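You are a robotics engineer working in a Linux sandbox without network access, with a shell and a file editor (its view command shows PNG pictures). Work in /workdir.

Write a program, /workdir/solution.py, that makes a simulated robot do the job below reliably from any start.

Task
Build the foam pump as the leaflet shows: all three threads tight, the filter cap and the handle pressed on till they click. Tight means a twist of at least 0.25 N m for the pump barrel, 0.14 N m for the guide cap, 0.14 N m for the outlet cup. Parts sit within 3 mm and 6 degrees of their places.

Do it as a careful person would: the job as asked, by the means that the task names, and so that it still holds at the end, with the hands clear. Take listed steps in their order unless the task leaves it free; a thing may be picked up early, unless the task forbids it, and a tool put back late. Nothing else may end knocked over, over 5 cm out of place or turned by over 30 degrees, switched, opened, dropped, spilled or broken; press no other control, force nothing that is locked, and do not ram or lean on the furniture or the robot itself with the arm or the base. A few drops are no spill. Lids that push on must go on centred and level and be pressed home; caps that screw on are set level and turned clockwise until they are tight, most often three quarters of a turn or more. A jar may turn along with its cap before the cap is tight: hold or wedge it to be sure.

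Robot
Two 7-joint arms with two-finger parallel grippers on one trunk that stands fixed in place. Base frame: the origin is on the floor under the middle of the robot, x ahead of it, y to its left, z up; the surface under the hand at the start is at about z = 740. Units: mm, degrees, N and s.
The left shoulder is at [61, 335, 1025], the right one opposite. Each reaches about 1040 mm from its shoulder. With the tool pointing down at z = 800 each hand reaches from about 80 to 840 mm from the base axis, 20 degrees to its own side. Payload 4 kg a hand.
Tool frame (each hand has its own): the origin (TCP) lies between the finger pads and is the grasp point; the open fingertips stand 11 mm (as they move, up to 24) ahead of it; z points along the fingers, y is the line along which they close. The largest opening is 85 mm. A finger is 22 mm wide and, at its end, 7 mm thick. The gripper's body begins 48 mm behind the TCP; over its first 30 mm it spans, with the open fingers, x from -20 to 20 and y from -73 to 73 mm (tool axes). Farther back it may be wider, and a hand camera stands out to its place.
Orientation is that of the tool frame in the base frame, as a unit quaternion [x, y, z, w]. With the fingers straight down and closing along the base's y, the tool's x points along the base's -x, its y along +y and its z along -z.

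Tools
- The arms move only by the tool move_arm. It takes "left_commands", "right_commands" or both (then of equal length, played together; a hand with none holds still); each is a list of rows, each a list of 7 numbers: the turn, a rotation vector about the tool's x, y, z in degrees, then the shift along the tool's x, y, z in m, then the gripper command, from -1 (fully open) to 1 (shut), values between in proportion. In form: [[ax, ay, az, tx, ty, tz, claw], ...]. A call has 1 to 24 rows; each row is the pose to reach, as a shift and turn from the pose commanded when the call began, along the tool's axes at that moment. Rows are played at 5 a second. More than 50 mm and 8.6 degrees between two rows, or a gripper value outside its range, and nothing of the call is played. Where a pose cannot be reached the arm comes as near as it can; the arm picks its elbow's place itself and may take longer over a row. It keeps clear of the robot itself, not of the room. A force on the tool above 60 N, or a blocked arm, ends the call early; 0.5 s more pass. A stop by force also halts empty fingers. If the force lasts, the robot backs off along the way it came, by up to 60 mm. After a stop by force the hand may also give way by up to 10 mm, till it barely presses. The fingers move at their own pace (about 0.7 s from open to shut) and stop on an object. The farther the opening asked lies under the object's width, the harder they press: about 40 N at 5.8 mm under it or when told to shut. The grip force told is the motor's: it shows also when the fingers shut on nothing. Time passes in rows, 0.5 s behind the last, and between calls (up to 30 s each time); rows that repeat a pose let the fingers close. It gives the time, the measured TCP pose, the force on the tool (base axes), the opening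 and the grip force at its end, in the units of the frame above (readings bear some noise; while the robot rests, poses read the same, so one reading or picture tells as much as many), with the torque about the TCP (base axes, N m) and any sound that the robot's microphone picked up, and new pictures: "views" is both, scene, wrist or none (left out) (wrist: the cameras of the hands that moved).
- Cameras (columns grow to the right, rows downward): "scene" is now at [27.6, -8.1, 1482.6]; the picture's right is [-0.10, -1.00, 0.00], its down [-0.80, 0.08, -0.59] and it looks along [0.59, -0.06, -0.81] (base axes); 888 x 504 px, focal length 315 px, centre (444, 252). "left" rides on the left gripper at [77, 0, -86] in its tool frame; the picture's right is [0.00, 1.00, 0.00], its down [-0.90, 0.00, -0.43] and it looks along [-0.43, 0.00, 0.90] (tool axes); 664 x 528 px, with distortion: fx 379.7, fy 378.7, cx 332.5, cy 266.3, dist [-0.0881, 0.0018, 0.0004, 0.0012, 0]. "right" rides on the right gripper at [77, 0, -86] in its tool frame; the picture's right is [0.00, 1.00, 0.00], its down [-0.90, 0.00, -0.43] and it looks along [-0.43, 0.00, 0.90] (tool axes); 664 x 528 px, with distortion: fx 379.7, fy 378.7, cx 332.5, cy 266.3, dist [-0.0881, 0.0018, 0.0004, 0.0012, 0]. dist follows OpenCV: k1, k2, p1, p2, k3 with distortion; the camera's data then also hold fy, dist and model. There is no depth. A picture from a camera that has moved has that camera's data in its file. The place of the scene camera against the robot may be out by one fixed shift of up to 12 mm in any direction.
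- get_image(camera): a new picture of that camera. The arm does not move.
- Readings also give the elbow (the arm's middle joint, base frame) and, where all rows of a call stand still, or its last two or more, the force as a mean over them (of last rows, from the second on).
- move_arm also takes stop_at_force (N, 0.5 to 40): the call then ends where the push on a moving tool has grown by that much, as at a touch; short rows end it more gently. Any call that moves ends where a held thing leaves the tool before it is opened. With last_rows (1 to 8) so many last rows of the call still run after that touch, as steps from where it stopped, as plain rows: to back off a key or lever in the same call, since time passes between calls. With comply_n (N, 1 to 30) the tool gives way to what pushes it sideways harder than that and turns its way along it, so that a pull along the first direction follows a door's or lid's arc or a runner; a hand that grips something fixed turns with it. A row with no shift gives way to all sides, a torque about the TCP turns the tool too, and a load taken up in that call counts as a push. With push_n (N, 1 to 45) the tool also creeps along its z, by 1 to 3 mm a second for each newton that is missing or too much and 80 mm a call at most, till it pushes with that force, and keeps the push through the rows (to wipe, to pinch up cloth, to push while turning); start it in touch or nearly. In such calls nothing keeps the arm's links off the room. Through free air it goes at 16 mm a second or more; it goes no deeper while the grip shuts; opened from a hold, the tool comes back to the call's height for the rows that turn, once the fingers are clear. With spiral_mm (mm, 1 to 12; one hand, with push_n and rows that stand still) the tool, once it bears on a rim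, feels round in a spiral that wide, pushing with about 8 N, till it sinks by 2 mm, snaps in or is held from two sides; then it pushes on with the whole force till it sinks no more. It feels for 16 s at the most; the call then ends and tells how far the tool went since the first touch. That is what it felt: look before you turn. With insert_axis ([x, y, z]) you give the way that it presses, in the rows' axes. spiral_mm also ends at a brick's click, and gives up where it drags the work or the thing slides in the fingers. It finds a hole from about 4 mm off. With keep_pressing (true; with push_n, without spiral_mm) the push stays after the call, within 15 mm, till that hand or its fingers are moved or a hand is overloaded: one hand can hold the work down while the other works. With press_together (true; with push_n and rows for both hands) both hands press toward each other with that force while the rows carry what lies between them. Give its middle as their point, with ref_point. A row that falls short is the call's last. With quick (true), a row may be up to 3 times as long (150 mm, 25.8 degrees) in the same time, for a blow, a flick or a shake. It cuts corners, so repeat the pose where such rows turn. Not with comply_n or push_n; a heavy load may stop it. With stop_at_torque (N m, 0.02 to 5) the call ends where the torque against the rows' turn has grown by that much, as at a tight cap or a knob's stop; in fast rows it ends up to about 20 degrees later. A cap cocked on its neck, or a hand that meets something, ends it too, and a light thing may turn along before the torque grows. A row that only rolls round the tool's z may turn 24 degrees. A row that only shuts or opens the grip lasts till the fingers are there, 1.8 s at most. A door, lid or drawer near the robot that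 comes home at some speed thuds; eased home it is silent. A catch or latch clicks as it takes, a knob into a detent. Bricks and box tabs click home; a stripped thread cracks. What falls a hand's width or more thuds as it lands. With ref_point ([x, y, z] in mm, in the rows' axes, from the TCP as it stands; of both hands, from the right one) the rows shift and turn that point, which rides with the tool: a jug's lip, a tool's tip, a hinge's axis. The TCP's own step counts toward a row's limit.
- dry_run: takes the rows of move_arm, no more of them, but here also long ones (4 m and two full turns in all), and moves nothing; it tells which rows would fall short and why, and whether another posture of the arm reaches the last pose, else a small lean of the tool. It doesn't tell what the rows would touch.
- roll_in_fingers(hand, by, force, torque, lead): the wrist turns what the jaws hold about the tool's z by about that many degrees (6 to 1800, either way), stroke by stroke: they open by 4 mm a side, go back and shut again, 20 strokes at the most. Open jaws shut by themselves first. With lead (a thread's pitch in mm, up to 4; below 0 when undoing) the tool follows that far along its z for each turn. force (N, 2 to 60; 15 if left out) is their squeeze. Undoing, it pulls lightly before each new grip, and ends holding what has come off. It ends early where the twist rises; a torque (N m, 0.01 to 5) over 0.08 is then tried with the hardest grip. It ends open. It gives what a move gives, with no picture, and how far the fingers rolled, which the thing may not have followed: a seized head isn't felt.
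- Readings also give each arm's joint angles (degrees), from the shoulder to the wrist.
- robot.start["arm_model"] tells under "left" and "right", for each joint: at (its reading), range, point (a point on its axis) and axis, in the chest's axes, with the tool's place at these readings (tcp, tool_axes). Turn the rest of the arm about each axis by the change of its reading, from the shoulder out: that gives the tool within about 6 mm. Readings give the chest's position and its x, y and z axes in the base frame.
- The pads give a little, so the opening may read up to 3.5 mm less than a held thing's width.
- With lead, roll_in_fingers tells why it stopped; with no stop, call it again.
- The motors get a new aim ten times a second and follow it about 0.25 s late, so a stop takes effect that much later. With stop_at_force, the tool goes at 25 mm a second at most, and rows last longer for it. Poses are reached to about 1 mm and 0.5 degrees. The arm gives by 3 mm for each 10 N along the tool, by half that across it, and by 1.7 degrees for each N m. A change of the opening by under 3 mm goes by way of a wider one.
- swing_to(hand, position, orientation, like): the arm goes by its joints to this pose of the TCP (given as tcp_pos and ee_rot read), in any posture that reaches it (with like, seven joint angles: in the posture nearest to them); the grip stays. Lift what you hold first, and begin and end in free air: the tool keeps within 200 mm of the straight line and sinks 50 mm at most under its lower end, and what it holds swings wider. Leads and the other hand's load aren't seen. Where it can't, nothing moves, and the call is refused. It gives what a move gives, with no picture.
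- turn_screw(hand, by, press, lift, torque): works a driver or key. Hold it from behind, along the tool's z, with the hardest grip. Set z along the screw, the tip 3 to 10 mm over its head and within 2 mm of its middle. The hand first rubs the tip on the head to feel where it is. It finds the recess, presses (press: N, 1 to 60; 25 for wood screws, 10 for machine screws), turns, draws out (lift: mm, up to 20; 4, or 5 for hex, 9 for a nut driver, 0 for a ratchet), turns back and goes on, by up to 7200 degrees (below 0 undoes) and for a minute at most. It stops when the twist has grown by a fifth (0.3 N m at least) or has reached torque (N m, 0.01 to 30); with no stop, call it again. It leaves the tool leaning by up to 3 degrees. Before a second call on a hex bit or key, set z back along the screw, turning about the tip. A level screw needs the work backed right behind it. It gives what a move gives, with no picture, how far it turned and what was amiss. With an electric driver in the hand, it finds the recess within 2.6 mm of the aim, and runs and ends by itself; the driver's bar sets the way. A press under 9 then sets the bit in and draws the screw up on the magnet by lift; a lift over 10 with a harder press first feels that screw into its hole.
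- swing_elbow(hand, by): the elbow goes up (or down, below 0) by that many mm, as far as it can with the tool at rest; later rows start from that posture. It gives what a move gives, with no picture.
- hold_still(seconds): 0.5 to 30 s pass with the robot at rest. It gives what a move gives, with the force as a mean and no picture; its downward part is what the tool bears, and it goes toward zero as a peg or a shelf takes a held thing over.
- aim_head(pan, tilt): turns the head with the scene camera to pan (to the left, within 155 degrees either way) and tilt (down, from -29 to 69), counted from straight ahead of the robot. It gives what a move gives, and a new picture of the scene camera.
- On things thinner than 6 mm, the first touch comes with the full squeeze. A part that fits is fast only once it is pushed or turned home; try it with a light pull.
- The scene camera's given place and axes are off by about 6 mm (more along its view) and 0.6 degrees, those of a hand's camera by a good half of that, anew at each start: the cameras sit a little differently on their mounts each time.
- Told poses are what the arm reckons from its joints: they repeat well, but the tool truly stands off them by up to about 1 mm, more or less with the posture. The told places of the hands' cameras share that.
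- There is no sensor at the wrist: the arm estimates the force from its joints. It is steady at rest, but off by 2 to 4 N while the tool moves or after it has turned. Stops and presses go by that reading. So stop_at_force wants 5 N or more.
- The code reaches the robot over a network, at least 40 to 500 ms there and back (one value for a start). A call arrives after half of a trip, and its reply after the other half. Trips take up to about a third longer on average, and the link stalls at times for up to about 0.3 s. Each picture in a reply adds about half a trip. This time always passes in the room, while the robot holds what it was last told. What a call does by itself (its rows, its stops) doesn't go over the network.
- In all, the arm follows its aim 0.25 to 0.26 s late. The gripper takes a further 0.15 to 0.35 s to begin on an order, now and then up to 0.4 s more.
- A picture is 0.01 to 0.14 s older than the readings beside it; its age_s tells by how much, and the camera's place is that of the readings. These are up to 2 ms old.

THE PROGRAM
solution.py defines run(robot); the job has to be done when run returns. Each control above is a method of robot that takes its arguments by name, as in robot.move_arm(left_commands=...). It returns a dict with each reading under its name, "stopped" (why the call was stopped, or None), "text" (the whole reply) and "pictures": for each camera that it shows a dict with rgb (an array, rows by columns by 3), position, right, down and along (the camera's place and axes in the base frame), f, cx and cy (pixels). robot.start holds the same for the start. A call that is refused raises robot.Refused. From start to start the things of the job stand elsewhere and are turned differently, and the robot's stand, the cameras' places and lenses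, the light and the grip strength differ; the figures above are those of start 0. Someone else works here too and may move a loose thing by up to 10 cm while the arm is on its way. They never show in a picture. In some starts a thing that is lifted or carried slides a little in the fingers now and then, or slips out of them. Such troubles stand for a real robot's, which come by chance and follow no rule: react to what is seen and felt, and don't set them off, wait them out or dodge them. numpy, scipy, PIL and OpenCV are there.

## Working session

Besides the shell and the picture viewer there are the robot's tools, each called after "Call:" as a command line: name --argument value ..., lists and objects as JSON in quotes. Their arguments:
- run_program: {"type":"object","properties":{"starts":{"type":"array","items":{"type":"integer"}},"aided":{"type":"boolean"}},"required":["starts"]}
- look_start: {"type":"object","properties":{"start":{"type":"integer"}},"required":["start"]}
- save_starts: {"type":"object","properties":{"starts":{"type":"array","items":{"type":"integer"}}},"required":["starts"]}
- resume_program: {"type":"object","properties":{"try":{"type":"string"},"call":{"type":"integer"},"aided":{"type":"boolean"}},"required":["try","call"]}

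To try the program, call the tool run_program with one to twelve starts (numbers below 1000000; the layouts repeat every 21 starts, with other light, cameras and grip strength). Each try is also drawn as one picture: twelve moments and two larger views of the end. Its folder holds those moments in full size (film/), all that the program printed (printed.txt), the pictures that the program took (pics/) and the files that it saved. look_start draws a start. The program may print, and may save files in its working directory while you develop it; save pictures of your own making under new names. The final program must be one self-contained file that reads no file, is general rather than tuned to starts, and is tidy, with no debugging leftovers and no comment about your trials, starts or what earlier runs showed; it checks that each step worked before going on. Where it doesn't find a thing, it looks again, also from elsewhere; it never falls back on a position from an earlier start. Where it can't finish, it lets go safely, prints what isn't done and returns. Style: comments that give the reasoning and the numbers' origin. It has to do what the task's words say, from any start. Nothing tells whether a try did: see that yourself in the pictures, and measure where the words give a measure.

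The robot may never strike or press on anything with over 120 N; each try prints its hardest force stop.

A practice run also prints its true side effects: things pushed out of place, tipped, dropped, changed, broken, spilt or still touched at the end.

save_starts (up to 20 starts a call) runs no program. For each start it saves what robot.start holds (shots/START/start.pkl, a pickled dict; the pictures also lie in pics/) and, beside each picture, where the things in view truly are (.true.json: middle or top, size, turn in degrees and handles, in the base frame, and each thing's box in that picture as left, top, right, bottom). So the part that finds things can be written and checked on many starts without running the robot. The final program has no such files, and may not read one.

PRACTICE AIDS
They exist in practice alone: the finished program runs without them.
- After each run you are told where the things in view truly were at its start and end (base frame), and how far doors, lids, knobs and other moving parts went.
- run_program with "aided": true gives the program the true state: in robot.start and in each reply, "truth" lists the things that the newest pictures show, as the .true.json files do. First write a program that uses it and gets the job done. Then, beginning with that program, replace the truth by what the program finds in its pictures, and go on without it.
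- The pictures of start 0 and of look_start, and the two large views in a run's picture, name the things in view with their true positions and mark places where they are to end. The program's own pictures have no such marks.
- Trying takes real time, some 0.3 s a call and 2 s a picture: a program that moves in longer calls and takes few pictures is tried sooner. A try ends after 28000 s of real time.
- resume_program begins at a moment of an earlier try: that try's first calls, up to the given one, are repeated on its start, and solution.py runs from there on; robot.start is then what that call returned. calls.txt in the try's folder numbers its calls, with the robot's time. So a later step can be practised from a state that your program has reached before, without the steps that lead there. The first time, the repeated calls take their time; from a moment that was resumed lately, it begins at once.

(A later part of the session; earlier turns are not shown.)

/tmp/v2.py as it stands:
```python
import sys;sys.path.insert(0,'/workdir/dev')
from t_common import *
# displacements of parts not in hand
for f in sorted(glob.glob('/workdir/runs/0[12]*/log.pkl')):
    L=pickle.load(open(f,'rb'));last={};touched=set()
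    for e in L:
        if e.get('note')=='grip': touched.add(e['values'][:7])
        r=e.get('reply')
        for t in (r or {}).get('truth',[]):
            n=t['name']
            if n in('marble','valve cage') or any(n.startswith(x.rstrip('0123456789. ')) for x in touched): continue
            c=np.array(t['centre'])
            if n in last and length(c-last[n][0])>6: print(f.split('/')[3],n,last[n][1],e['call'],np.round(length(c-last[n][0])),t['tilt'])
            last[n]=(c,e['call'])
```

```bash
cd /workdir/dev; cat p7_steps.py; cat x2.py mk.py ed.py
```

```text
# ----------------------------------------------------------------------------------- the job

class Job(Planner):
    def vantage(self, arm, tool, solid):
        """From where to look at what the tool is to take: the fingertips 20 mm over its top, and
        the camera nearly above it, so that a doubt about the height hardly moves it sideways."""
        arm.opening = OPEN
        rise = max(top(solid) + 20 - lowest_corner(tool, OPEN), 45)
        return self.above(arm, shifted(tool, UP * rise - 30 * tool[:3, 0] * (1, 1, 0)))

    def pick(self, part, aside):
        """Look at a part from near by, and grip it."""
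        kind, plan = part.kind, self.plan(part, self.arms, aside)
        arm = plan.arm
        self.travel(arm, self.vantage(arm, plan.grasp, part.solid()))
        view = arm.look()
        if not self.measure(part, view):
            part.lose(part.at[:3, 3])
            raise Trouble("it is not where it was")
        for other in self.missed(view, part):
            other.lose(other.at[:3, 3])
            raise Trouble(f"the {other.kind.name} near it has been moved")
        plan = self.plan(part, [arm], aside)
        note("plan", kind.name, arm.name, arm.angles(plan.grasp), plan.yaw, plan.foot, plan.lie)
        arm.opening = kind.width + ROOM
        over = shifted(plan.grasp, UP * (top(part.solid()) + 4 - lowest_corner(plan.grasp, kind.width)))
        self.travel(arm, over)
        arm.settle(arm.within_reach(over))
        if not arm.play(arm.between(arm.aim, plan.grasp) + [plan.grasp], stop_at_force=9):
            arm.glide(shifted(arm.aim, 30 * UP))
            raise Trouble("the fingers met something")
        arm.settle(plan.grasp)
        # 9 mm under its width is past the full squeeze.
        arm.grip(max(kind.width - 9, 0))
        note("grip", kind.name, arm.width, arm.reply[arm.name + "_gripper_force"], arm.reply[arm.name + "_wrist_force"])
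        if abs(arm.width - kind.width + 1) > 3.5:
            arm.grip(kind.width + ROOM)
            arm.glide(over)
            part.lose(part.at[:3, 3], fell=True)
            raise Trouble("the fingers did not close on it")
        # The pads centre it and lay its axis between them.
        hold = inverse(arm.at) @ part.at
        lie = np.degrees(np.arctan2(hold[0, 2], hold[2, 2]))
        arm.hold = pose(carry(hold, UP * kind.grip) * (1, 0, 1), turn(0, lie)) @ pose(-UP * kind.grip)
        arm.held, part.seated = part, False
        for each in self.arms:
            each.snapped = False
        self.check_tall(view, part)
        return plan

    def measure_hold(self, arm, view):
        """See how the part sits in the fingers. The grip is known better than one picture can show
        it, so the part is taken to have slid only if that fits the picture clearly better."""
        kind = arm.held.kind
        grip = arm.at @ pose(carry(arm.hold, UP * kind.grip))
        solid = placed(kind.solid, inverse(grip) @ arm.at @ arm.hold)
        firm, fit = refine([view], solid, grip, [0.3, 0.3, 0.5, 0, 0.2, 0])
        frames = [grip @ pose(rotation=turn(0, tilt)) for tilt in steps(0 if kind is MARBLE else 21, 3)]
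        slid, _ = best_frame([view], solid, frames, grid(14, 0.8, grip[:3, 0], grip[:3, 2]))
        slid, better = refine([view], solid, slid, [2, 0.3, 2, 0, 2, 0])
        frame = slid if better > fit + 0.08 else firm
        note("hold", kind.name, inverse(grip) @ firm, inverse(grip) @ slid, better, arm=arm, at=frame @ solid[0][1], fit=fit, view=view, solid=placed(solid, frame))
        arm.hold = inverse(arm.at) @ frame @ solid[0][1]

    def check_base(self, arm, view, others):
        """Place the base from this view, or else look for it."""
        if not self.measure_base(view, others):
            if not self.look_round(self.sight_base, self.base[:3, 3], [arm] if arm.held else self.arms):
                raise Trouble("the base is nowhere to be seen")
            raise Trouble("the base is not where it was")

    def insert(self, arm, part, yaw, offset):
        """Take the held part into its seat, aiming off by offset in the tool's axes, and let it go."""
        kind = part.kind
        # The hand stops a little beyond the seat, so that the load does not hide it from the camera.
        tool = tool_for(part.seat(self.base)[:3, 3], yaw, 0, arm.hold)
        beyond = -(kind.shape.radius + 20) * unit(tool[:3, 0] * (1, 1, 0))
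        self.travel(arm, self.above(arm, shifted(tool, beyond + UP * (part.rise + 14))))
        view = arm.look()
        self.measure_hold(arm, view)
        self.check_base(arm, view, arm.load())
        yaw = self.yaw_at(arm, part, arm.hold, yaw)
        if yaw is None:
            raise Trouble("it cannot be taken to its seat as it is held")
        tool = tool_for(part.seat(self.base)[:3, 3], yaw, 0, arm.hold) @ pose((*offset, 0))
        # Where the fingers cannot follow it down, it is let go just over the rim.
        short = max(self.table + part.rim + 1.2 - lowest_corner(tool, kind.width), 0)
        entry = shifted(tool, UP * max(part.rise + 4, short))
        self.travel(arm, entry)
        arm.settle(entry)
        bottom = shifted(tool, UP * (short or -1.5))
        arm.feel_down(bottom)
        note("insert", kind.name, short, (arm.at - tool)[:3, 3], arm.reply[arm.name + "_wrist_force"], arm.reply.get("heard"), arm=arm)
        if (arm.at - tool)[2, 3] > max(short, part.slack) + 3.5:
            arm.glide(shifted(arm.aim, UP * (entry - arm.aim)[2, 3]))
            raise Trouble("it does not go in")
        self.let_go(arm, 12)
        part.at, part.seated, part.fell = shifted(part.seat(self.base), UP * part.slack), True, False

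    def let_go(self, arm, room):
        width, arm.held = arm.held.kind.width, None
        arm.grip(width + room)

    def set_down(self, arm, part, foot, yaw, lie):
        """Put the held part on the table, having looked how it sits in the fingers."""
        tool = tool_for(foot, yaw, lie, arm.hold)
        self.travel(arm, self.above(arm, shifted(tool, 20 * UP)))
        self.measure_hold(arm, arm.look())
        tool = tool_for(foot, yaw, lie, arm.hold)
        self.travel(arm, shifted(tool, 8 * UP))
        arm.feel_down(shifted(tool, -UP))
        part.at = pose(foot, turn(yaw, lie))
        self.let_go(arm, ROOM)
        self.rise(arm, part)

    def rise(self, arm, part):
        """Draw the open fingers straight up off a part."""
        arm.glide(shifted(arm.aim, UP * max(top(part.solid()) + 10 - lowest_corner(arm.aim, arm.opening), 5)))

    def move(self, part, aside=False):
        """Take a part to its seat, or to a free place from where that can be done."""
        plan = self.pick(part, aside)
        arm = plan.arm
        if plan.foot is not None:
            return self.set_down(arm, part, plan.foot, plan.yaw, plan.lie)
        # The closest fits leave 0.5 mm, about the error of a look, which is largest along the tool's x.
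        for offset in ((0, 0), (0, 0), (-0.9, 0), (0.9, 0), (0, -0.9), (0, 0.9)):
            try:
                self.insert(arm, part, plan.yaw, offset)
                return self.rise(arm, part)
            except Trouble as trouble:
                if arm.held is None:
                    # The seal's bare seat looks much like the seal, so that is looked for elsewhere first.
                    near = length((arm.at - part.seat(self.base))[:2, 3]) < 70
                    if part.at is None and near and part.kind is not SEAL:
                        part.try_seat(self.base)
                    raise
                print(f"{part.kind.name}: {trouble}")
        raise Trouble("it is put down for a new grip")

    def put_away(self, arm):
        """Stand the held part on a free spot, or else put it back as it was."""
        part, near = arm.held, arm.angles(arm.at)[0]
        for place in self.free_spots(part, part.kind.shape.radius + 45)[:60]:
            yaw = self.yaw_at(arm, part, arm.hold, near, place)
            if yaw is not None:
                return self.set_down(arm, part, place, yaw, 0)
        yaw = heading(part.at[:3, 2]) if askew(part.at) else near
        sense = 1 if arm.reaches(tool_for(part.at[:3, 3], yaw, slant(part.at), arm.hold)) else -1
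        self.set_down(arm, part, part.at[:3, 3], yaw + 90 * (1 - sense), sense * slant(part.at))

    def over_seat(self, part, height, tilts=(0,)):
        """The nearer arm, and its pose with the fingers' ends at that height over a part's seat."""
        point = carry(part.seat(self.base), UP * height)
        arm = min(self.arms, key=lambda arm: length(arm.shoulder - point))
        yaw = arm.bearing(point) + arm.side * (55 + 50 * (part.failures % 3))
        tools = [pose(point, attitude(yaw, tilt)) for tilt in tilts]
        return arm, next((tool for tool in tools if arm.reaches(tool)), tools[-1])

    def inspect(self, part):
        """Look at a part on its seat and place it. Returns how far its top is above where it belongs."""
        arm = min(self.arms, key=lambda arm: (arm in self.parked, length(arm.at[:3, 3] - part.at[:3, 3])))
        tool = pose(part.at[:3, 3], attitude(arm.angles(arm.aim)[0]))
        stack = [(shape, at) for shape, at in self.pump() if length((at - part.at)[:2, 3]) < 10 and shape is not PLATE]
        self.travel(arm, self.vantage(arm, tool, part.solid() + stack))
        view = arm.look()
        self.check_base(arm, view, part.solid())
        seat = part.seat(self.base)
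        if not self.measure_seated(part, view):
            part.lose(seat[:3, 3], fell=True)
            raise Trouble("it does not sit in its seat")
        return top(part.solid()) - top(placed(part.kind.solid, seat))

    def press(self, part):
        """Press a part down with the fingertips, a ring on both sides and anything else in its middle,
        and feel how high it then stands. A catch is pressed harder and harder till it clicks. The
        tool gives way sideways meanwhile, or it would shove the light base about."""
        kind = part.kind
        arm, tips = self.over_seat(part, kind.shape.height, tilts=(0, -10, -19))
        arm.opening = kind.width - 10 if kind in (SEAL, BUFFER) else 0
        tool = tips @ pose(-UP * finger_tip(arm.opening))
        over = shifted(tool, UP * (max(top(part.solid()), self.table + part.mouth) + 6 - tips[2, 3]))
        self.travel(arm, shifted(over, 6 * UP))
        arm.settle(arm.within_reach(over))
        arm.feel_down(shifted(tool, -4 * UP))
        note("tamp", kind.name, (arm.at - tool)[:3, 3], arm.reply[arm.name + "_wrist_force"], part=part)
        arm.snapped = any(each.snapped for each in self.arms)
        for push in (14, 20, 30) if part.clicks and (arm.at - tool)[2, 3] < part.slack + HOME else ():
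            arm.play([arm.aim] * 10, push_n=push, comply_n=1.5, insert_axis=(-UP @ arm.aim[:3, :3]).tolist())
            note("press", push, (arm.at - tool)[:3, 3], arm.reply[arm.name + "_wrist_force"], arm.reply.get("heard"), part=part)
            if arm.snapped:
                break
        height = (arm.at - tool)[2, 3]
        arm.glide(shifted(arm.aim, UP * ((over - arm.aim)[2, 3] + 20)))
        return height

    def screw(self, part, height):
        """Run a part that stands so much too high down its thread with a light twist, then tighten it."""
        kind = part.kind
        arm, tips = self.over_seat(part, kind.grip - kind.depth + (part.slack + np.clip(height, 0, part.slack)) / 2)
        tool = tips @ pose(-UP * finger_tip(kind.width))
        for other in self.parts:
            if other.at is not None and not other.seated and any(
                    gap(other.solid(), carry(sweep, hand_cloud(round(kind.width + ROOM)))) < 8
                    for sweep in turned(tool, range(0, 360, 15))):
                self.move(other, aside=True)
                raise Trouble(f"the {other.kind.name} stood where the hand has to turn")
        arm.opening = kind.width + ROOM
        over = shifted(tool, UP * (kind.shape.height - kind.grip + kind.depth + 4))
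        self.travel(arm, over)
        arm.settle(arm.within_reach(over))
        if not arm.play(arm.between(arm.aim, tool) + [tool], stop_at_force=9):
            arm.glide(over)
            raise Trouble("the fingers met something")

        def roll(by, torque):
            # The hand wanders by a millimetre or two in a call, so it is centred again for each.
            arm.settle(pose((*tool[:2, 3], arm.at[2, 3]), attitude(arm.angles(arm.at)[0])))
            rolled, stopped = arm.roll(by, torque)
            note("roll", kind.name, by, torque, rolled, stopped, (arm.at - tool)[:3, 3], part=part)
            return rolled, stopped

        try:
            # A call ends after about a minute, which is some 800 degrees.
            total = 0
            for _ in range(3):
                rolled, stopped = roll(1200, 0.1)
                total += rolled
                if stopped:
                    break
            else:
                part.seated = False
                raise Trouble("its thread does not take")
            if height - PITCH * total / 360 > HOME:
                roll(-total - 30, 0.3)
                raise Trouble("it jams on its thread and is turned back")
            # The wrist's reading of the twist is rough, so well over the least is asked. Weak fingers
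            # may slip before that, or the base turn along: hence the short strokes, and a second aim.
            if not any(roll(18, torque)[1] for torque in [part.twist + 0.14] * 2 + [part.twist + 0.07] * 2):
                raise Trouble("it does not get tight")
        finally:
            arm.grip(kind.width + ROOM)
            self.rise(arm, part)
            # Rolling may leave the wrist wound either way. The swing can sink by 50 mm.
            high = arm.within_reach(pose((*tool[:2, 3], self.table + 340), attitude(arm.angles(tool)[0])))
            arm.glide(pose(high[:3, 3], attitude(arm.angles(arm.aim)[0])))
            arm.swing(high)

    def fasten(self, part):
        """Make a seated part fast, and see that it is home. A thread must start level. Anything else
        that hangs on the way is helped down; the seal always, as that hardly shows on a flat ring."""
        height = self.inspect(part)
        if part.twist and height < part.slack + HOME:
            self.screw(part, height)
            height = self.inspect(part)
        elif not part.twist and (part.clicks or part.kind is SEAL or height > HOME):
            height = self.press(part)
            self.inspect(part)
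        if height > HOME:
            part.seated, part.fell = False, True
            raise Trouble(f"it stands {height:.0f} mm too high")
        if part.clicks and not any(arm.snapped for arm in self.arms):
            raise Trouble("it does not click")
        part.at, part.fitted = part.seat(self.base), True

    def advance(self, part):
        """One more step with a part, from whatever state it is in."""
        for arm in self.arms:
            if arm.held:
                self.put_away(arm)
        for other in self.parts:
            if other.at is None and (other is part or other.last is not None):
                found, other.last = self.find(other), None
                if other is part and not found:
                    part.try_seat(self.base)
                    raise Trouble("it is nowhere on the table")
        if not part.seated:
            self.move(part)
        if part.seated:
            self.fasten(part)

    def build(self):
        self.survey()
        for part in self.parts:
            for _ in range(12):
                note("step", part.kind.name, job=self)
                try:
                    self.advance(part)
                except (Trouble, self.robot.Refused) as trouble:
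                    print(f"{part.kind.name}: {trouble}")
                    part.failures += 1
                if part.fitted:
                    break
            else:
                raise Trouble(f"the {part.kind.name} could not be fitted")

    def finish(self):
        """Put down what is held and take the hands away."""
        for arm in self.arms:
            try:
                if arm.held:
                    self.put_away(arm)
                if arm not in self.parked:
                    self.park(arm)
            except (Trouble, self.robot.Refused) as trouble:
                print(f"The {arm.name} hand stays where it is: {trouble}")


def run(robot):
    job = Job(robot)
    try:
        job.build()
    except (Trouble, robot.Refused) as trouble:
        print(f"Given up: {trouble}.")
    job.finish()
    missing = [part.kind.name for part in job.parts if not part.fitted]
    print("Not fitted: " + ", ".join(missing) if missing else "The pump is built.")

# practice only: let go of a carried part at a random moment, to exercise the recovery
import random
DEV['drops'] = {}
_travel = Bench.travel
def travel(self, arm, tool):
    part = arm.held
    if part is not None and id(part) not in DEV['drops'] and length(tool[:2, 3] - arm.aim[:2, 3]) > 70:
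        rng = DEV.setdefault('rng', random.Random(int(abs(self.base[0, 3] * 1e4))))
        DEV['drops'][id(part)] = True
        if rng.random() < (0.2 if part.kind in (MARBLE, CAGE) else 0.33):
            play = arm.play
            def dropping(poses, **options):
                arm.play = play
                n = max(2, int(len(poses) * rng.uniform(0.1, 0.95)))
                if n > 10: play(poses[:n - 10])
                part_poses = poses[max(n - 10, 0):n + 3]
                rows = [[*Rotation.from_matrix(m[:3, :3]).as_rotvec(degrees=True), *m[:3, 3] / 1000, 0] for m in (inverse(arm.aim) @ t for t in part_poses)]
                for i, r in enumerate(rows):
                    r[6] = float(np.clip(1 - 2 * (part.kind.width + 14 if i >= len(rows) - 5 else arm.opening) / OPEN, -1, 1))
                reply = dict(arm.robot.move_arm(**{arm.name + '_commands': np.array(rows).tolist()}))
                reply['stopped'] = 'the held thing left the tool'
                DEV['text'].append(f"[{DEV['calls']}] DROP {part.kind.name} at {reply[arm.name + '_tcp_pos']}")
                arm.read(reply)
            arm.play = dropping
    return _travel(self, arm, tool)
Bench.travel = travel
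def print(*a, **k):
    line = f"[{DEV['calls']}|{DEV['clock']:.0f}s] !! " + ' '.join(map(str, a)); DEV['text'].append(line)
    if 'fitted' in line or 'built' in line: _print(line[:160])
# usage: mk.py dev [run call] [x.py] | final
import sys,glob,pickle,base64,zlib,re
src=''.join(open(f).read() for f in sorted(glob.glob('/workdir/dev/p[0-9]_*.py')))
args=sys.argv[2:];extra=''.join(open(a).read() for a in args if a.endswith('.py'));args=[a for a in args if not a.endswith('.py')];res=''
if sys.argv[1]=='final':
    open('/workdir/solution.py','w').write(re.sub(r'(?m)^ *note\(.*\n','',src));sys.exit()
if args:
    L=pickle.load(open(glob.glob(f'/workdir/runs/{args[0]}*/log.pkl')[0],'rb'));call=int(args[1])
    st=[e for e in L if e.get('note') and e['call']<=call][-1]['state'];st['call']=call
    res=base64.b64encode(zlib.compress(pickle.dumps(st))).decode()
open('/workdir/solution.py','w').write(src+open('/workdir/dev/hook.py').read()+f"\nRESUME={res!r}\n"+extra)
def sub(f,a,b,n=1):
    s=open(f).read();assert s.count(a)>=1,(f,a);open(f,'w').write(s.replace(a,b) if n==0 else s.replace(a,b,n))
def cut(f,a,b,new):
    s=open(f).read();i=s.index(a);j=s.index(b,i) if b else len(s);open(f,'w').write(s[:i]+new+s[j:])
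```

```bash
cd /workdir/dev; cat hook.py t_common.py t7.py t5.py col.py n1.py v2.py; ls /workdir/runs | tail -15; cp -r /workdir/dev /workdir/dev_backup_023 2>/dev/null; python3 mk.py final
```

```text
# ======================= development hook (not part of the final program) =======================
import pickle, time, base64, zlib
np.set_printoptions(suppress=True, precision=1, linewidth=220)
DEV = dict(calls=0, log=[], tiles=[], clock=0, truth=[], text=[])


def overlay(view, solid, others=(), size=200, label='', pad=14):
    P, D = view.outline(solid, others, spacing=3)
    uv = view.project(P if len(P) else np.array([at[:3, 3] for _, at in solid]))
    c = (uv.min(0) + uv.max(0)) / 2; h = max((uv.max(0) - uv.min(0)).max() / 2 + pad, 45); s = size / (2 * h)
    M = np.array([[s, 0, size / 2 - s * c[0]], [0, s, size / 2 - s * c[1]]])
    im = cv2.warpAffine((255 * (view.rgb / 255) ** .75).astype(np.uint8), M, (size, size), flags=cv2.INTER_CUBIC)
    for p in (uv - c) * s + size / 2: cv2.circle(im, (int(p[0] * 8), int(p[1] * 8)), 4, (255, 0, 255), -1, cv2.LINE_AA, 3)
    im = np.ascontiguousarray(im[::-1, ::-1]); cv2.putText(im, label, (3, 14), 0, .45, (255, 255, 0)); return im


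def snapshot(job):
    return copy.deepcopy(dict(table=job.table, base=job.base, board=job.board, head=job.head,
                parts=[{k: getattr(p, k) for k in ('at', 'last', 'fell', 'seated', 'fitted', 'failures')} for p in job.parts],
                leaflet=[(s.low, s.high, at) for s, at in job.leaflet], parked=[a.name for a in job.parked],
                arms=[dict(camera=a.camera, aim=a.aim, opening=a.opening, hold=a.hold, shoulder=a.shoulder, snapped=a.snapped, at=a.at, width=a.width,
                           held=job.parts.index(a.held) if a.held else None) for a in job.arms]))


def restore(job, st):
    job.table, job.base, job.board = st['table'], st['base'], st['board']
    job.head, job.doubts = st.get('head'), []
    job.leaflet = [(Block(a, b), at) for a, b, at in st['leaflet']]
    for p, d in zip(job.parts, st['parts']): p.__dict__.update(d)
    for a, d in zip(job.arms, st['arms']):
        a.__dict__.update(d); a.held = None if d['held'] is None else job.parts[d['held']]
    job.parked = {a for a in job.arms if a.name in st['parked']}


def fmt(v):
    if isinstance(v, np.ndarray) and v.shape == (4, 4):
        return f'{v[:3, 3]}' + (f'/{slant(v):.0f}@{heading(v[:3, 2]):.0f}' if slant(v) > .5 else f'y{heading(v[:3, 0]):.0f}')
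    return f'{v:.2f}' if isinstance(v, float) else str(np.asarray(v)) if isinstance(v, list) else str(v)


def note(tag, *values, fit=None, view=None, solid=None, others=(), job=None, part=None, arm=None, at=None, quiet=False):
    text = ' '.join(fmt(v) for v in values) + (f' fit={fit:.2f}' if fit is not None else '')
    if arm is not None and arm.held: part, at = arm.held, arm.at @ arm.hold if at is None else at
    elif part is not None:
        at = at if at is not None else next((v for v in values if isinstance(v, np.ndarray) and v.shape == (4, 4)), solid[0][1] if solid else part.at)
    if part is not None and at is not None:
        mid = carry(at, UP * part.kind.shape.height / 2)
        c = [t for t in DEV['truth'] if t['name'] == part.kind.name]
        if c:
            t = min(c, key=lambda t: length(t['centre'] - mid)); text += f" ERR {mid - t['centre']} z{t['foot_top_z'][0]:.0f} t{t['tilt']} y{t['yaw']:.0f}"
    if not quiet: DEV['text'].append(f"[{DEV['calls']}|{DEV['clock']:.0f}s] {tag} {text}")
    if view is not None and solid:
        DEV['tiles'].append(overlay(view, solid, others, label=f"{DEV['calls']} {tag} {fit:.2f}"))
    DEV['log'].append(dict(note=tag, call=DEV['calls'], state=snapshot(DEV['job']) if 'job' in DEV else None, values=text, raw=values, at=at))


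_print = print
def print(*a, **k):
    line = f"[{DEV['calls']}|{DEV['clock']:.0f}s] !! " + ' '.join(map(str, a)); DEV['text'].append(line); _print(line[:160])


class Proxy:
    def __init__(self, robot):
        self._r, self.start, self.Refused = robot, robot.start, robot.Refused
        self.keep('start', {}, robot.start)

    def keep(self, name, kw, reply):
        r = dict(reply)
        r['pictures'] = {k: {**p, 'rgb': cv2.imencode('.png', p['rgb'])[1]} for k, p in (reply.get('pictures') or {}).items()}
        DEV['log'].append(dict(name=name, kw=kw, reply=r, call=DEV['calls']))
        DEV['clock'] = reply.get('clock', DEV['clock'])
        if reply.get('heard'): DEV['text'].append(f"[{DEV['calls']}] heard {reply['heard']}")
        if reply.get('truth'):
            names = {t['name'] for t in reply['truth']}
            DEV['truth'] = list(reply['truth']) + [t for t in DEV['truth'] if t['name'] not in names]

    def __getattr__(self, name):
        def call(**kw):
            DEV['calls'] += 1
            reply = getattr(self._r, name)(**kw)
            self.keep(name, kw, reply)
            return reply
        return call


_run, _init = run, Job.__init__
def init(self, robot):
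    _init(self, robot); DEV['job'] = self
    if RESUME:
        restore(self, DEV['st']); self.survey = lambda: None
        for a in self.arms: a.read(robot.start)
    if 'experiment' in globals(): self.build = lambda: experiment(self, robot)
Job.__init__ = init


def run(robot):
    import traceback
    robot = Proxy(robot)
    try:
        if RESUME:
            st = DEV['st'] = pickle.loads(zlib.decompress(base64.b64decode(RESUME)))
            DEV['calls'] = st['call']
            fake = dict(rgb=None, position=[0, 0, 0], right=[1, 0, 0], down=[0, 1, 0], along=[0, 0, 1])
            robot.start = {'chest position': [0, 0, 1025], **robot.start, 'pictures': dict(left=fake, right=fake)}
        _run(robot)
    except Exception:
        DEV['text'].append(traceback.format_exc()); _print(traceback.format_exc()[-700:])
    finally:
        pickle.dump(DEV['log'], open('log.pkl', 'wb'))
        open('notes.txt', 'w').write('\n'.join(DEV['text']) + '\n')
        tiles = DEV['tiles']
        for k in range(0, len(tiles), 40):
            t = tiles[k:k + 40]; t += [t[0] * 0] * (-len(t) % 8)
            cv2.imwrite(f'tiles{k // 40}.png', np.vstack([np.hstack(t[i:i + 8]) for i in range(0, len(t), 8)])[..., ::-1])
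        _print('cpu', round(time.process_time()))
import pickle,glob,json,sys,time,os
for f in sorted(glob.glob('/workdir/dev/p[0-9]_*.py')): exec(compile(open(f).read(),f,'exec'))
_h=open('/workdir/dev/hook.py').read();exec(_h[:_h.index('def note')])
def note(*a,**k): pass
def sheet(ims,cols,out='/tmp/m.png'):
    ims=list(ims)
    while len(ims)%cols: ims.append(ims[0]*0)
    cv2.imwrite(out,np.vstack([np.hstack(ims[i:i+cols]) for i in range(0,len(ims),cols)])[...,::-1])
def load(run):
    L=pickle.load(open(glob.glob(f'/workdir/runs/{run}*/log.pkl')[0],'rb'))
    for e in L:
        for p in (e.get('reply') or {}).get('pictures',{}).values(): p['rgb']=cv2.imdecode(p['rgb'],1)
    return L
def shot(i):
    st=pickle.load(open(f'/workdir/shots/{i}/start.pkl','rb'));T=[]
    for c in('scene','left','right'):
        d=json.load(open(f'/workdir/shots/{i}/pics/000_{c}.true.json'));d=d if isinstance(d,list) else d['things']
        T+=[t for t in d if not any(t['name']==u['name'] and t['centre']==u['centre'] for u in T)]
    return st,T
# random fallen poses on the 21 layouts: is there a plan?
exec(open('s2.py').read().split("if __name__")[0])
import collections
from multiprocessing import Pool
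def one(i):
    rng=np.random.default_rng(i);b,V,T=world(i);b.__class__=Job;out=[]
    for p in b.parts:
        if p.at is not None:
            home=p.at
            for k in range(2):
                rests=p.kind.shape.rests();rests=[r for r in rests if slant(r)<91 or not p.kind.either_way];rest=rests[rng.integers(len(rests))]
                if p.kind is PISTON: rest=rests[1]
                for _ in range(100):
                    t=rng.uniform();xy=home[:2,3]*t+(1-t)*b.base[:2,3]+rng.normal(0,40,2)
                    at=pose((*xy,740),turn(rng.uniform(0,360)))@rest;o=b.obstacles(p)
                    if gap(o,carry(at,p.kind.shape.skin(4)))>2 and b.floor(at[None,:3,3])[0]==740: break
                p.at=at;t0=time.time()
                try: pl=b.plan(p,b.arms,False);r='fit' if pl.foot is None else 'lay' if pl.lie else 'stand'
                except Trouble: r='NONE'
                out.append((p.kind.name,round(slant(at)),r,time.time()-t0,i,round(gap(o,carry(at,p.kind.shape.skin(4)))),np.round(at[:2,3]).tolist()))
        p.at=p.seat(b.base);p.fitted=p.seated=True
    return out
with Pool(2) as P: Rs=sum(P.map(one,range(21)),[])
G=collections.defaultdict(list)
for r in Rs: G[r[:2]].append(r)
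for k,rs in sorted(G.items()):
  if any(r[2]=='NONE' for r in rs): print(k,dict(collections.Counter(r[2] for r in rs)),f'{max(r[3] for r in rs):.0f}s',[(r[4],r[5],r[6]) for r in rs if r[2]=='NONE'][:7])
exec(open('s2.py').read().split("if __name__")[0])
for i in range(21):
    b,V,T=world(i);b.__class__=Job;out=[];t0=time.time()
    if i+21<41:
        for p in b.parts:
            if p.at is None:
                c=[t for t in shot(i+21)[1] if t['name']==p.kind.name and all(q.at is None or length(q.at[:2,3]-t['centre'][:2])>5 for q in b.parts)]
                if c: p.at=pose((*c[0]['centre'][:2],c[0]['foot_top_z'][0]))
    b.robot.aim_head=lambda **k:b.robot.start;Finder.sight_leaflet(b,0,V)
    for p in b.parts:
        if p.at is not None:
            try:
                pl=b.plan(p,b.arms,False);t=pl.arm.angles(pl.grasp)[1]
                if pl.foot is not None or abs(t)>1: out.append(f"{p.kind.name[-6:]}:{t:.0f}"+('*' if pl.foot is not None else ''))
            except Trouble: out.append(p.kind.name+':NONE')
        p.at=p.seat(b.base);p.fitted=p.seated=True
        if p.twist:
            a,tips=b.over_seat(p,p.kind.grip-p.kind.depth+p.slack)
            tool=tips@pose(-UP*finger_tip(p.kind.width));out+=['SWEEP '+o.kind.name for o in b.parts if o.at is not None and not o.seated and any(gap(o.solid(),carry(sw,hand_cloud(round(p.kind.width+ROOM))))<8 for sw in turned(tool,range(0,360,15)))]
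            if not a.reaches(tips@pose(-UP*finger_tip(p.kind.width))): out.append('NOROLL')
    print(i,f'{time.time()-t0:.0f}s',*out)
# collect views with their states from dev logs
from t_common import *
def collect(runs,tags):
    out=[]
    for f in sorted(sum([glob.glob(f'/workdir/runs/{r}*/log.pkl') for r in runs],[])):
        L=pickle.load(open(f,'rb'));pic=None;truth=[];seen={}
        for e in L:
            r=e.get('reply')
            if r:
                for t in r.get('truth',[]): seen.setdefault(t['name'],{})
                if r.get('truth'):
                    names={t['name'] for t in r['truth']};truth=list(r['truth'])+[t for t in truth if t['name'] not in names]
                for h in('left','right'):
                    if h in r['pictures']: pic=(h,r['pictures'][h],r)
            elif e['note'] in tags and e['state']:
                out.append(dict(run=f.split('/')[3],call=e['call'],tag=e['note'],raw=e['raw'],text=e['values'],state=e['state'],hand=pic[0],pic=pic[1],truth=truth,at=e['at']))
    return out
def view_of(s):
    a=s['state']['arms'][s['hand']=='right'];p=dict(s['pic']);p['rgb']=cv2.imdecode(p['rgb'],1)
    return View(p,a['at']@a['camera'],placed(hand_solid(a['width']),a['at'])),a
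class R0:
    start={'chest position':np.array([0,0,1025.])}
def job_of(s):
    j=Job.__new__(Job);j.parts=leaflet_steps();j.arms=[Arm.__new__(Arm),Arm.__new__(Arm)]
    for a,n in zip(j.arms,('left','right')): a.name=n;a.side=1 if n=='left' else -1
    restore(j,copy.deepcopy(s['state']));return j
# drops and what followed, condensed
import sys,glob,re
for f in sorted(sum([glob.glob(f'/workdir/runs/{a}*/notes.txt') for a in sys.argv[1:]],[])):
    print('==',f.split('/')[3]);prev=None;n=0
    for l in open(f):
        if 'DROP' in l or ('!!' in l and 'slipped out' not in l) or 'Traceback' in l:
            k=re.sub(r'^\[[^\]]*\] (!! )?','',l.strip())
            k=k if 'DROP' in l else k.split(': ',1)[-1]
            if k==prev: n+=1;continue
            print(f' x{n+1}' if n else '',end='');print('\n' if 'DROP' in l else ' |',re.match(r'\[(\d+)',l).group(1) if l[0]=='[' else '',k[:48],end='');prev=k;n=0
    print()
# crops of wrist pictures round a part's true place: v2.py run:call:name ...
from t_common import *
ims=[]
for a in sys.argv[1:]:
    run,call,name=a.split(':');L=load(run);call=int(call)
    e=[e for e in L if e['call']<=call and (e.get('reply') or {}).get('pictures',{}).keys()&{'left','right'}][-1];r=e['reply'];h=[k for k in r['pictures'] if k!='scene'][0];p=r['pictures'][h]
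    v=View(p,told_pose(p));t=[t for t in r['truth'] if name in t['name']]
    if not t: ims.append(cv2.resize(p['rgb'],(320,320)));continue
    t=t[0];c=v.project(np.array([t['centre']],float))[0];s=320/(2*max(90/v.pixel_size(np.array(t['centre'])),60))
    M=np.array([[s,0,160-s*c[0]],[0,s,160-s*c[1]]]);im=np.ascontiguousarray(cv2.warpAffine((255*(p['rgb']/255)**.7).astype(np.uint8),M,(320,320),flags=cv2.INTER_CUBIC)[::-1,::-1])
    cv2.putText(im,f"{run[-2:]}:{e['call']} z{t['centre'][2]:.0f} t{t['tilt']}",(3,16),0,.55,(255,255,0),2);ims.append(im)
sheet(ims,4)
022_start77
022_start78
022_start79
023_start80
023_start81
023_start82
023_start83
023_start84
023_start85
023_start86
023_start87
023_start88
023_start89
023_start90
023_start91
```

```bash
cd /workdir/dev; python3 n1.py 023; cat s2.py; grep -h "slipped out" /workdir/runs/0{17,18,19,21,22}*/notes.txt | sed 's/.*!! //' | sort | uniq -c
```

```text
== 023_start80

 23 DROP marble at [616.9, 82.6, 823.8]
 232 DROP piston at [639.8, 71.4, 1004.9] | 234 it does not sit in its seat | 236 no hand can get at it where it seems to be x10 | 268 the piston could not be fitted. | 269 piston, guide cap, rubber buffer, pump handle
== 023_start81

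 23 DROP marble at [630.4, -17.6, 824.6] | 25 it does not sit in its seat
 68 DROP valve cage at [550.6, 328.1, 807.3]
 163 DROP filter cap at [718.1, -430.5, 805.4]
 255 DROP piston at [637.7, -30.2, 1003.9] | 257 it does not sit in its seat | 260 no hand can get at it where it seems to be | 420 The pump is built.
== 023_start82

 133 DROP filter cap at [702.9, -88.8, 821.8] | 165 it is not where it was | 169 the right arm did not get there: out of reach x8 | 176 the filter cap could not be fitted. | 178 filter cap, outlet cup, pump barrel, piston, gui
== 023_start83
 | 63 it does not go in
 154 DROP filter cap at [684.2, 95.8, 826.9] | 156 it does not sit in its seat | 162 no hand can get at it where it seems to be x10 | 181 the filter cap could not be fitted. | 182 filter cap, outlet cup, pump barrel, piston, gui
== 023_start84

 22 DROP marble at [623.1, 134.7, 805.6] | 76 the fingers did not close on it
 85 DROP valve cage at [617.2, 202.4, 806.5]
 131 DROP barrel seal at [647.2, 24.1, 826.4] | 135 no hand can get at it where it seems to be | 151 it does not go in x4 | 184 it stands 14 mm too high | 194 the fingers did not close on it | 196 no hand can get at it where it seems to be x8 | 210 the barrel seal could not be fitted. | 211 barrel seal, filter cap, outlet cup, pump barrel
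== 023_start85

 110 DROP barrel seal at [630.0, 63.1, 822.8] | 112 no hand can get at it where it seems to be x11 | 132 the barrel seal could not be fitted. | 133 barrel seal, filter cap, outlet cup, pump barrel
== 023_start86

 35 DROP marble at [629.1, -99.2, 827.2] | 37 it does not sit in its seat
 111 DROP air filter at [632.0, -37.3, 824.1]
 123 DROP barrel seal at [626.8, -50.9, 824.2] | 126 no hand can get at it where it seems to be | 140 the fingers did not close on it | 142 no hand can get at it where it seems to be x9 | 158 the barrel seal could not be fitted. | 159 barrel seal, filter cap, outlet cup, pump barrel
== 023_start87

 23 DROP marble at [644.1, 36.1, 811.2]
 51 DROP marble at [486.5, 34.1, 801.9]
 115 DROP air filter at [633.7, -32.9, 847.4]
 252 DROP piston at [643.2, -12.8, 1003.1] | 254 it does not sit in its seat
 309 DROP guide cap at [646.6, -74.7, 957.6] | 311 it does not sit in its seat
 382 DROP rubber buffer at [613.9, -190.6, 887.9]
 408 DROP pump handle at [643.0, -71.7, 964.0] | 410 it does not sit in its seat | 412 no hand can get at it where it seems to be x6 | 453 it does not go in x6 | 480 it is put down for a new grip | 538 The pump is built.
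== 023_start88

 91 DROP air filter at [546.2, -137.3, 810.8]
 277 DROP rubber buffer at [635.4, -67.3, 960.8] | 279 it does not sit in its seat | 281 no hand can get at it where it seems to be x10 | 299 the rubber buffer could not be fitted. | 300 rubber buffer, pump handle
== 023_start89

 259 DROP rubber buffer at [655.3, -116.8, 869.8]
 290 DROP pump handle at [621.3, 53.3, 961.7] | 292 it does not sit in its seat | 294 no hand can get at it where it seems to be x10 | 312 the pump handle could not be fitted. | 313 pump handle
== 023_start90

 63 DROP valve cage at [593.5, -25.9, 892.5] | 65 it does not sit in its seat
 176 DROP filter cap at [640.1, 7.1, 832.9] | 178 it does not sit in its seat | 181 no hand can get at it where it seems to be x2
 255 DROP pump barrel at [646.1, -27.3, 903.1] | 257 it does not sit in its seat | 400 it does not go in x2 | 436 The pump is built.
== 023_start91

 41 DROP marble at [672.0, 20.9, 814.3] | 81 it is not where it was
 148 DROP barrel seal at [679.8, -16.3, 828.3] | 153 no hand can get at it where it seems to be | 162 the fingers did not close on it x4 | 196 no hand can get at it where it seems to be
 255 DROP outlet cup at [633.4, -337.5, 809.7] | 299 it does not go in x6 | 324 it is put down for a new grip | 341 it does not go in x6 | 370 it is put down for a new grip | 387 it does not go in x6 | 412 it is put down for a new grip | 433 it does not go in x6 | 460 it is put down for a new grip | 480 it does not go in x6 | 507 it is put down for a new grip | 524 it does not go in x6 | 549 it is put down for a new grip | 577 it does not go in x6 | 602 it is put down for a new grip | 621 it does not go in x6 | 647 it is put down for a new grip | 664 it does not go in x6 | 692 it is put down for a new grip | 711 it does not go in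 x6 | 747 it is put down for a new grip | 747 the pump barrel could not be fitted. | 754 pump barrel, piston, guide cap, rubber buffer, p
# offline: candidates for the weak kinds with the rest of the world known
exec(open('t_common.py').read())
KINDS={k.name:k for k in (BARREL,CUP,GUIDE_CAP,FILTER_CAP,HANDLE,SEAL,PISTON,BUFFER,CAGE,MARBLE,FILTER)}
data=pickle.load(open('/tmp/starts.pkl','rb'))
class R:
    def __init__(s,i): s.start=shot(i)[0]
def world(i,without=()):
    V=[View(pic,at@cam,placed(hand_solid(85),at)) for j,h,pic,at,cam,T in data if j==i];T=[d[5] for d in data if d[0]==i][0]
    b=Finder(R(i));by={t['name']:t for t in T};used=[]
    for p in b.parts:
        c=[t for t in T if t['name']==p.kind.name and not any(t is u for u in used)]
        p.true=None
        if c:
            used.append(c[0]);p.true=pose((*c[0]['centre'][:2],c[0]['foot_top_z'][0]))
            if p.kind not in without: p.at=p.true
    t=by['foam pump base'];b.base=pose((*t['centre'][:2],740),turn(t['yaw']))
    if 'parts board' in by and 'barrel seal' in by:
        d=np.subtract(by['parts board']['centre'],by['barrel seal']['centre']);b.board=pose((*by['barrel seal']['centre'][:2],740),turn(np.degrees(np.arctan2(d[1],d[0]))))
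    if 'leaflet' in by:
        t=by['leaflet'];b.leaflet=placed(LEAFLET,pose((*t['centre'][:2],740),turn(t['yaw']+90))@pose((-96.5,0,0)))
    return b,V,T
if __name__=='__main__' and sys.argv[0]=='s2.py':
  k=dict(m=MARBLE,f=FILTER,p=PISTON)[sys.argv[1]];ims=[]
  for i in range(0,41):
    b,V,T=world(i,(k,))
    if i==0: print([t for t in T if t['name']=='leaflet'])
    tr=[p.true[:3,3] for p in b.parts if p.kind is k and p.true is not None]
    c=b.sight(V,k.solid,k.colour,[pose()],b.obstacles())
    bad=[e for e in c if not tr or min(length(e[1][:3,3]-x) for x in tr)>25][:1]
    for s,f in bad:
        if s>.45:
            v=min([v for v in V if v.sees(f[None,:3,3]+8*UP,b.obstacles())[0]] or V,key=lambda v:length(v.eye-f[:3,3]))
            ims.append(overlay(v,placed(k.solid,f),size=150,label=f'{i} F{s*100:.0f}'))
    for x in tr:
        s=max([e[0] for e in c if length(e[1][:3,3]-x)<5],default=0);vs=[v for v in V if v.sees(x[None]+8*UP,b.obstacles())[0]]
        if vs and s<.55: ims.append(overlay(min(vs,key=lambda v:length(v.eye-x)),placed(k.solid,pose(x)),size=150,label=f'{i} T{s*100:.0f}'))
  sheet(ims[:50],10,f'/tmp/m{sys.argv[1]}.png');print(len(ims))
      1 air filter: it slipped out of the fingers
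      1 outlet cup: it slipped out of the fingers
      1 piston: it slipped out of the fingers
      3 pump barrel: it slipped out of the fingers
      1 pump handle: it slipped out of the fingersgrep: /workdir/runs/017*/notes.txt: No such file or directory
```

```bash
cd /workdir/dev; python3 n1.py 017 018 019 021 022 2>/dev/null| cut -c1-420; grep -l "slipped out" /workdir/runs/0{17,18,19,20,21,22}*/{notes,printed}.txt 2>/dev/null | wc -l; grep -n "slipped out" /workdir/runs/0{17,18,19,21,22}*/notes.txt /workdir/runs/020*/printed.txt | cut -c14-140
```

```text
== 018_start14
 | 46 it is not where it was x2 | 210 it does not sit in its seat | 218 no hand can get at it x11 | 218 the piston could not be fitted. | 219 piston, guide cap, rubber buffer, pump handle
== 018_start6
 | 245 it is not where it was | 262 The pump is built.
== 019_start12
 | 281 The pump is built.
== 019_start20
 | 298 The pump is built.
== 019_start3
 | 67 it is not where it was | 313 The pump is built.
== 019_start7
 | 139 it is not where it was | 260 it does not go in | 290 The pump is built.
== 021_start42
 | 107 it is not where it was | 248 it does not go in | 280 The pump is built.
== 021_start58
 | 112 it does not go in | 121 it does not sit in its seat | 124 no hand can get at it where it seems to be x11 | 144 the barrel seal could not be fitted. | 145 barrel seal, filter cap, outlet cup, pump barrel
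== 021_start59
 | 51 the fingers did not close on it | 284 The pump is built.
== 021_start60
 | 280 The pump is built.
== 021_start61
 | 250 it does not go in x2 | 285 The pump is built.
== 021_start62
 | 296 The pump is built.
== 021_start63
 | 98 it does not go in | 281 The pump is built.
== 021_start64
 | 272 The pump is built.
== 021_start65
 | 285 The pump is built.
== 021_start66
 | 291 The pump is built.
== 021_start67
 | 272 The pump is built.
== 021_start68
 | 281 The pump is built.
== 022_start58
 | 159 it does not go in | 227 it is not where it was | 298 The pump is built.
== 022_start69
 | 119 it is not where it was | 222 no hand can get at it where it seems to be x11 | 242 the piston could not be fitted. | 243 piston, guide cap, rubber buffer, pump handle
== 022_start70
 | 288 it is not where it was | 315 The pump is built.
== 022_start71
 | 95 it does not go in x3 | 293 The pump is built.
== 022_start72
 | 264 it does not go in x2 | 313 The pump is built.
== 022_start73
 | 140 it does not sit in its seat | 296 The pump is built.
== 022_start74
 | 296 The pump is built.
== 022_start75
 | 290 The pump is built.
== 022_start76
 | 282 The pump is built.
== 022_start77
 | 294 The pump is built.
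== 022_start78
 | 284 The pump is built.
== 022_start79
 | 58 it is not where it was | 77 the base is not where it was | 202 it is not where it was | 241 it is nowhere on the table | 243 it does not sit in its seat | 249 it is not where it was | 305 it does not go in | 384 The pump is built.
13
/019_start12/notes.txt:105:[170|510s] !! pump barrel: it slipped out of the fingers
/022_start69/notes.txt:113:[183|540s] !! pump barrel: it slipped out of the fingers
/022_start69/notes.txt:133:[220|733s] !! piston: it slipped out of the fingers
/022_start72/notes.txt:162:[286|941s] !! pump handle: it slipped out of the fingers
/022_start73/notes.txt:94:[138|350s] !! outlet cup: it slipped out of the fingers
/022_start74/notes.txt:106:[164|486s] !! pump barrel: it slipped out of the fingers
/022_start77/notes.txt:57:[85|230s] !! air filter: it slipped out of the fingers
/020_start42/printed.txt:1:piston: it slipped out of the fingers
/020_start42/printed.txt:2:guide cap: it slipped out of the fingersgrep: /workdir/runs/017*/notes.txt: No such file or directory
```

```bash
cd /workdir/dev; python3 v2.py 023_start84:135:seal 023_start85:112:seal 023_start86:126:seal 023_start91:153:seal 023_start82:165:"filter cap" 023_start83:162:"filter cap" 023_start80:236:piston 023_start88:281:buffer 023_start87:412:handle 023_start90:181:"filter cap" 023_start81:260:piston 021_start58:124:seal; python3 -c "import mujoco" ; python3 -c "import numba"
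```

```text
Traceback (most recent call last):
  File "<string>", line 1, in <module>
    import numba
ModuleNotFoundError: No module named 'numba'
```

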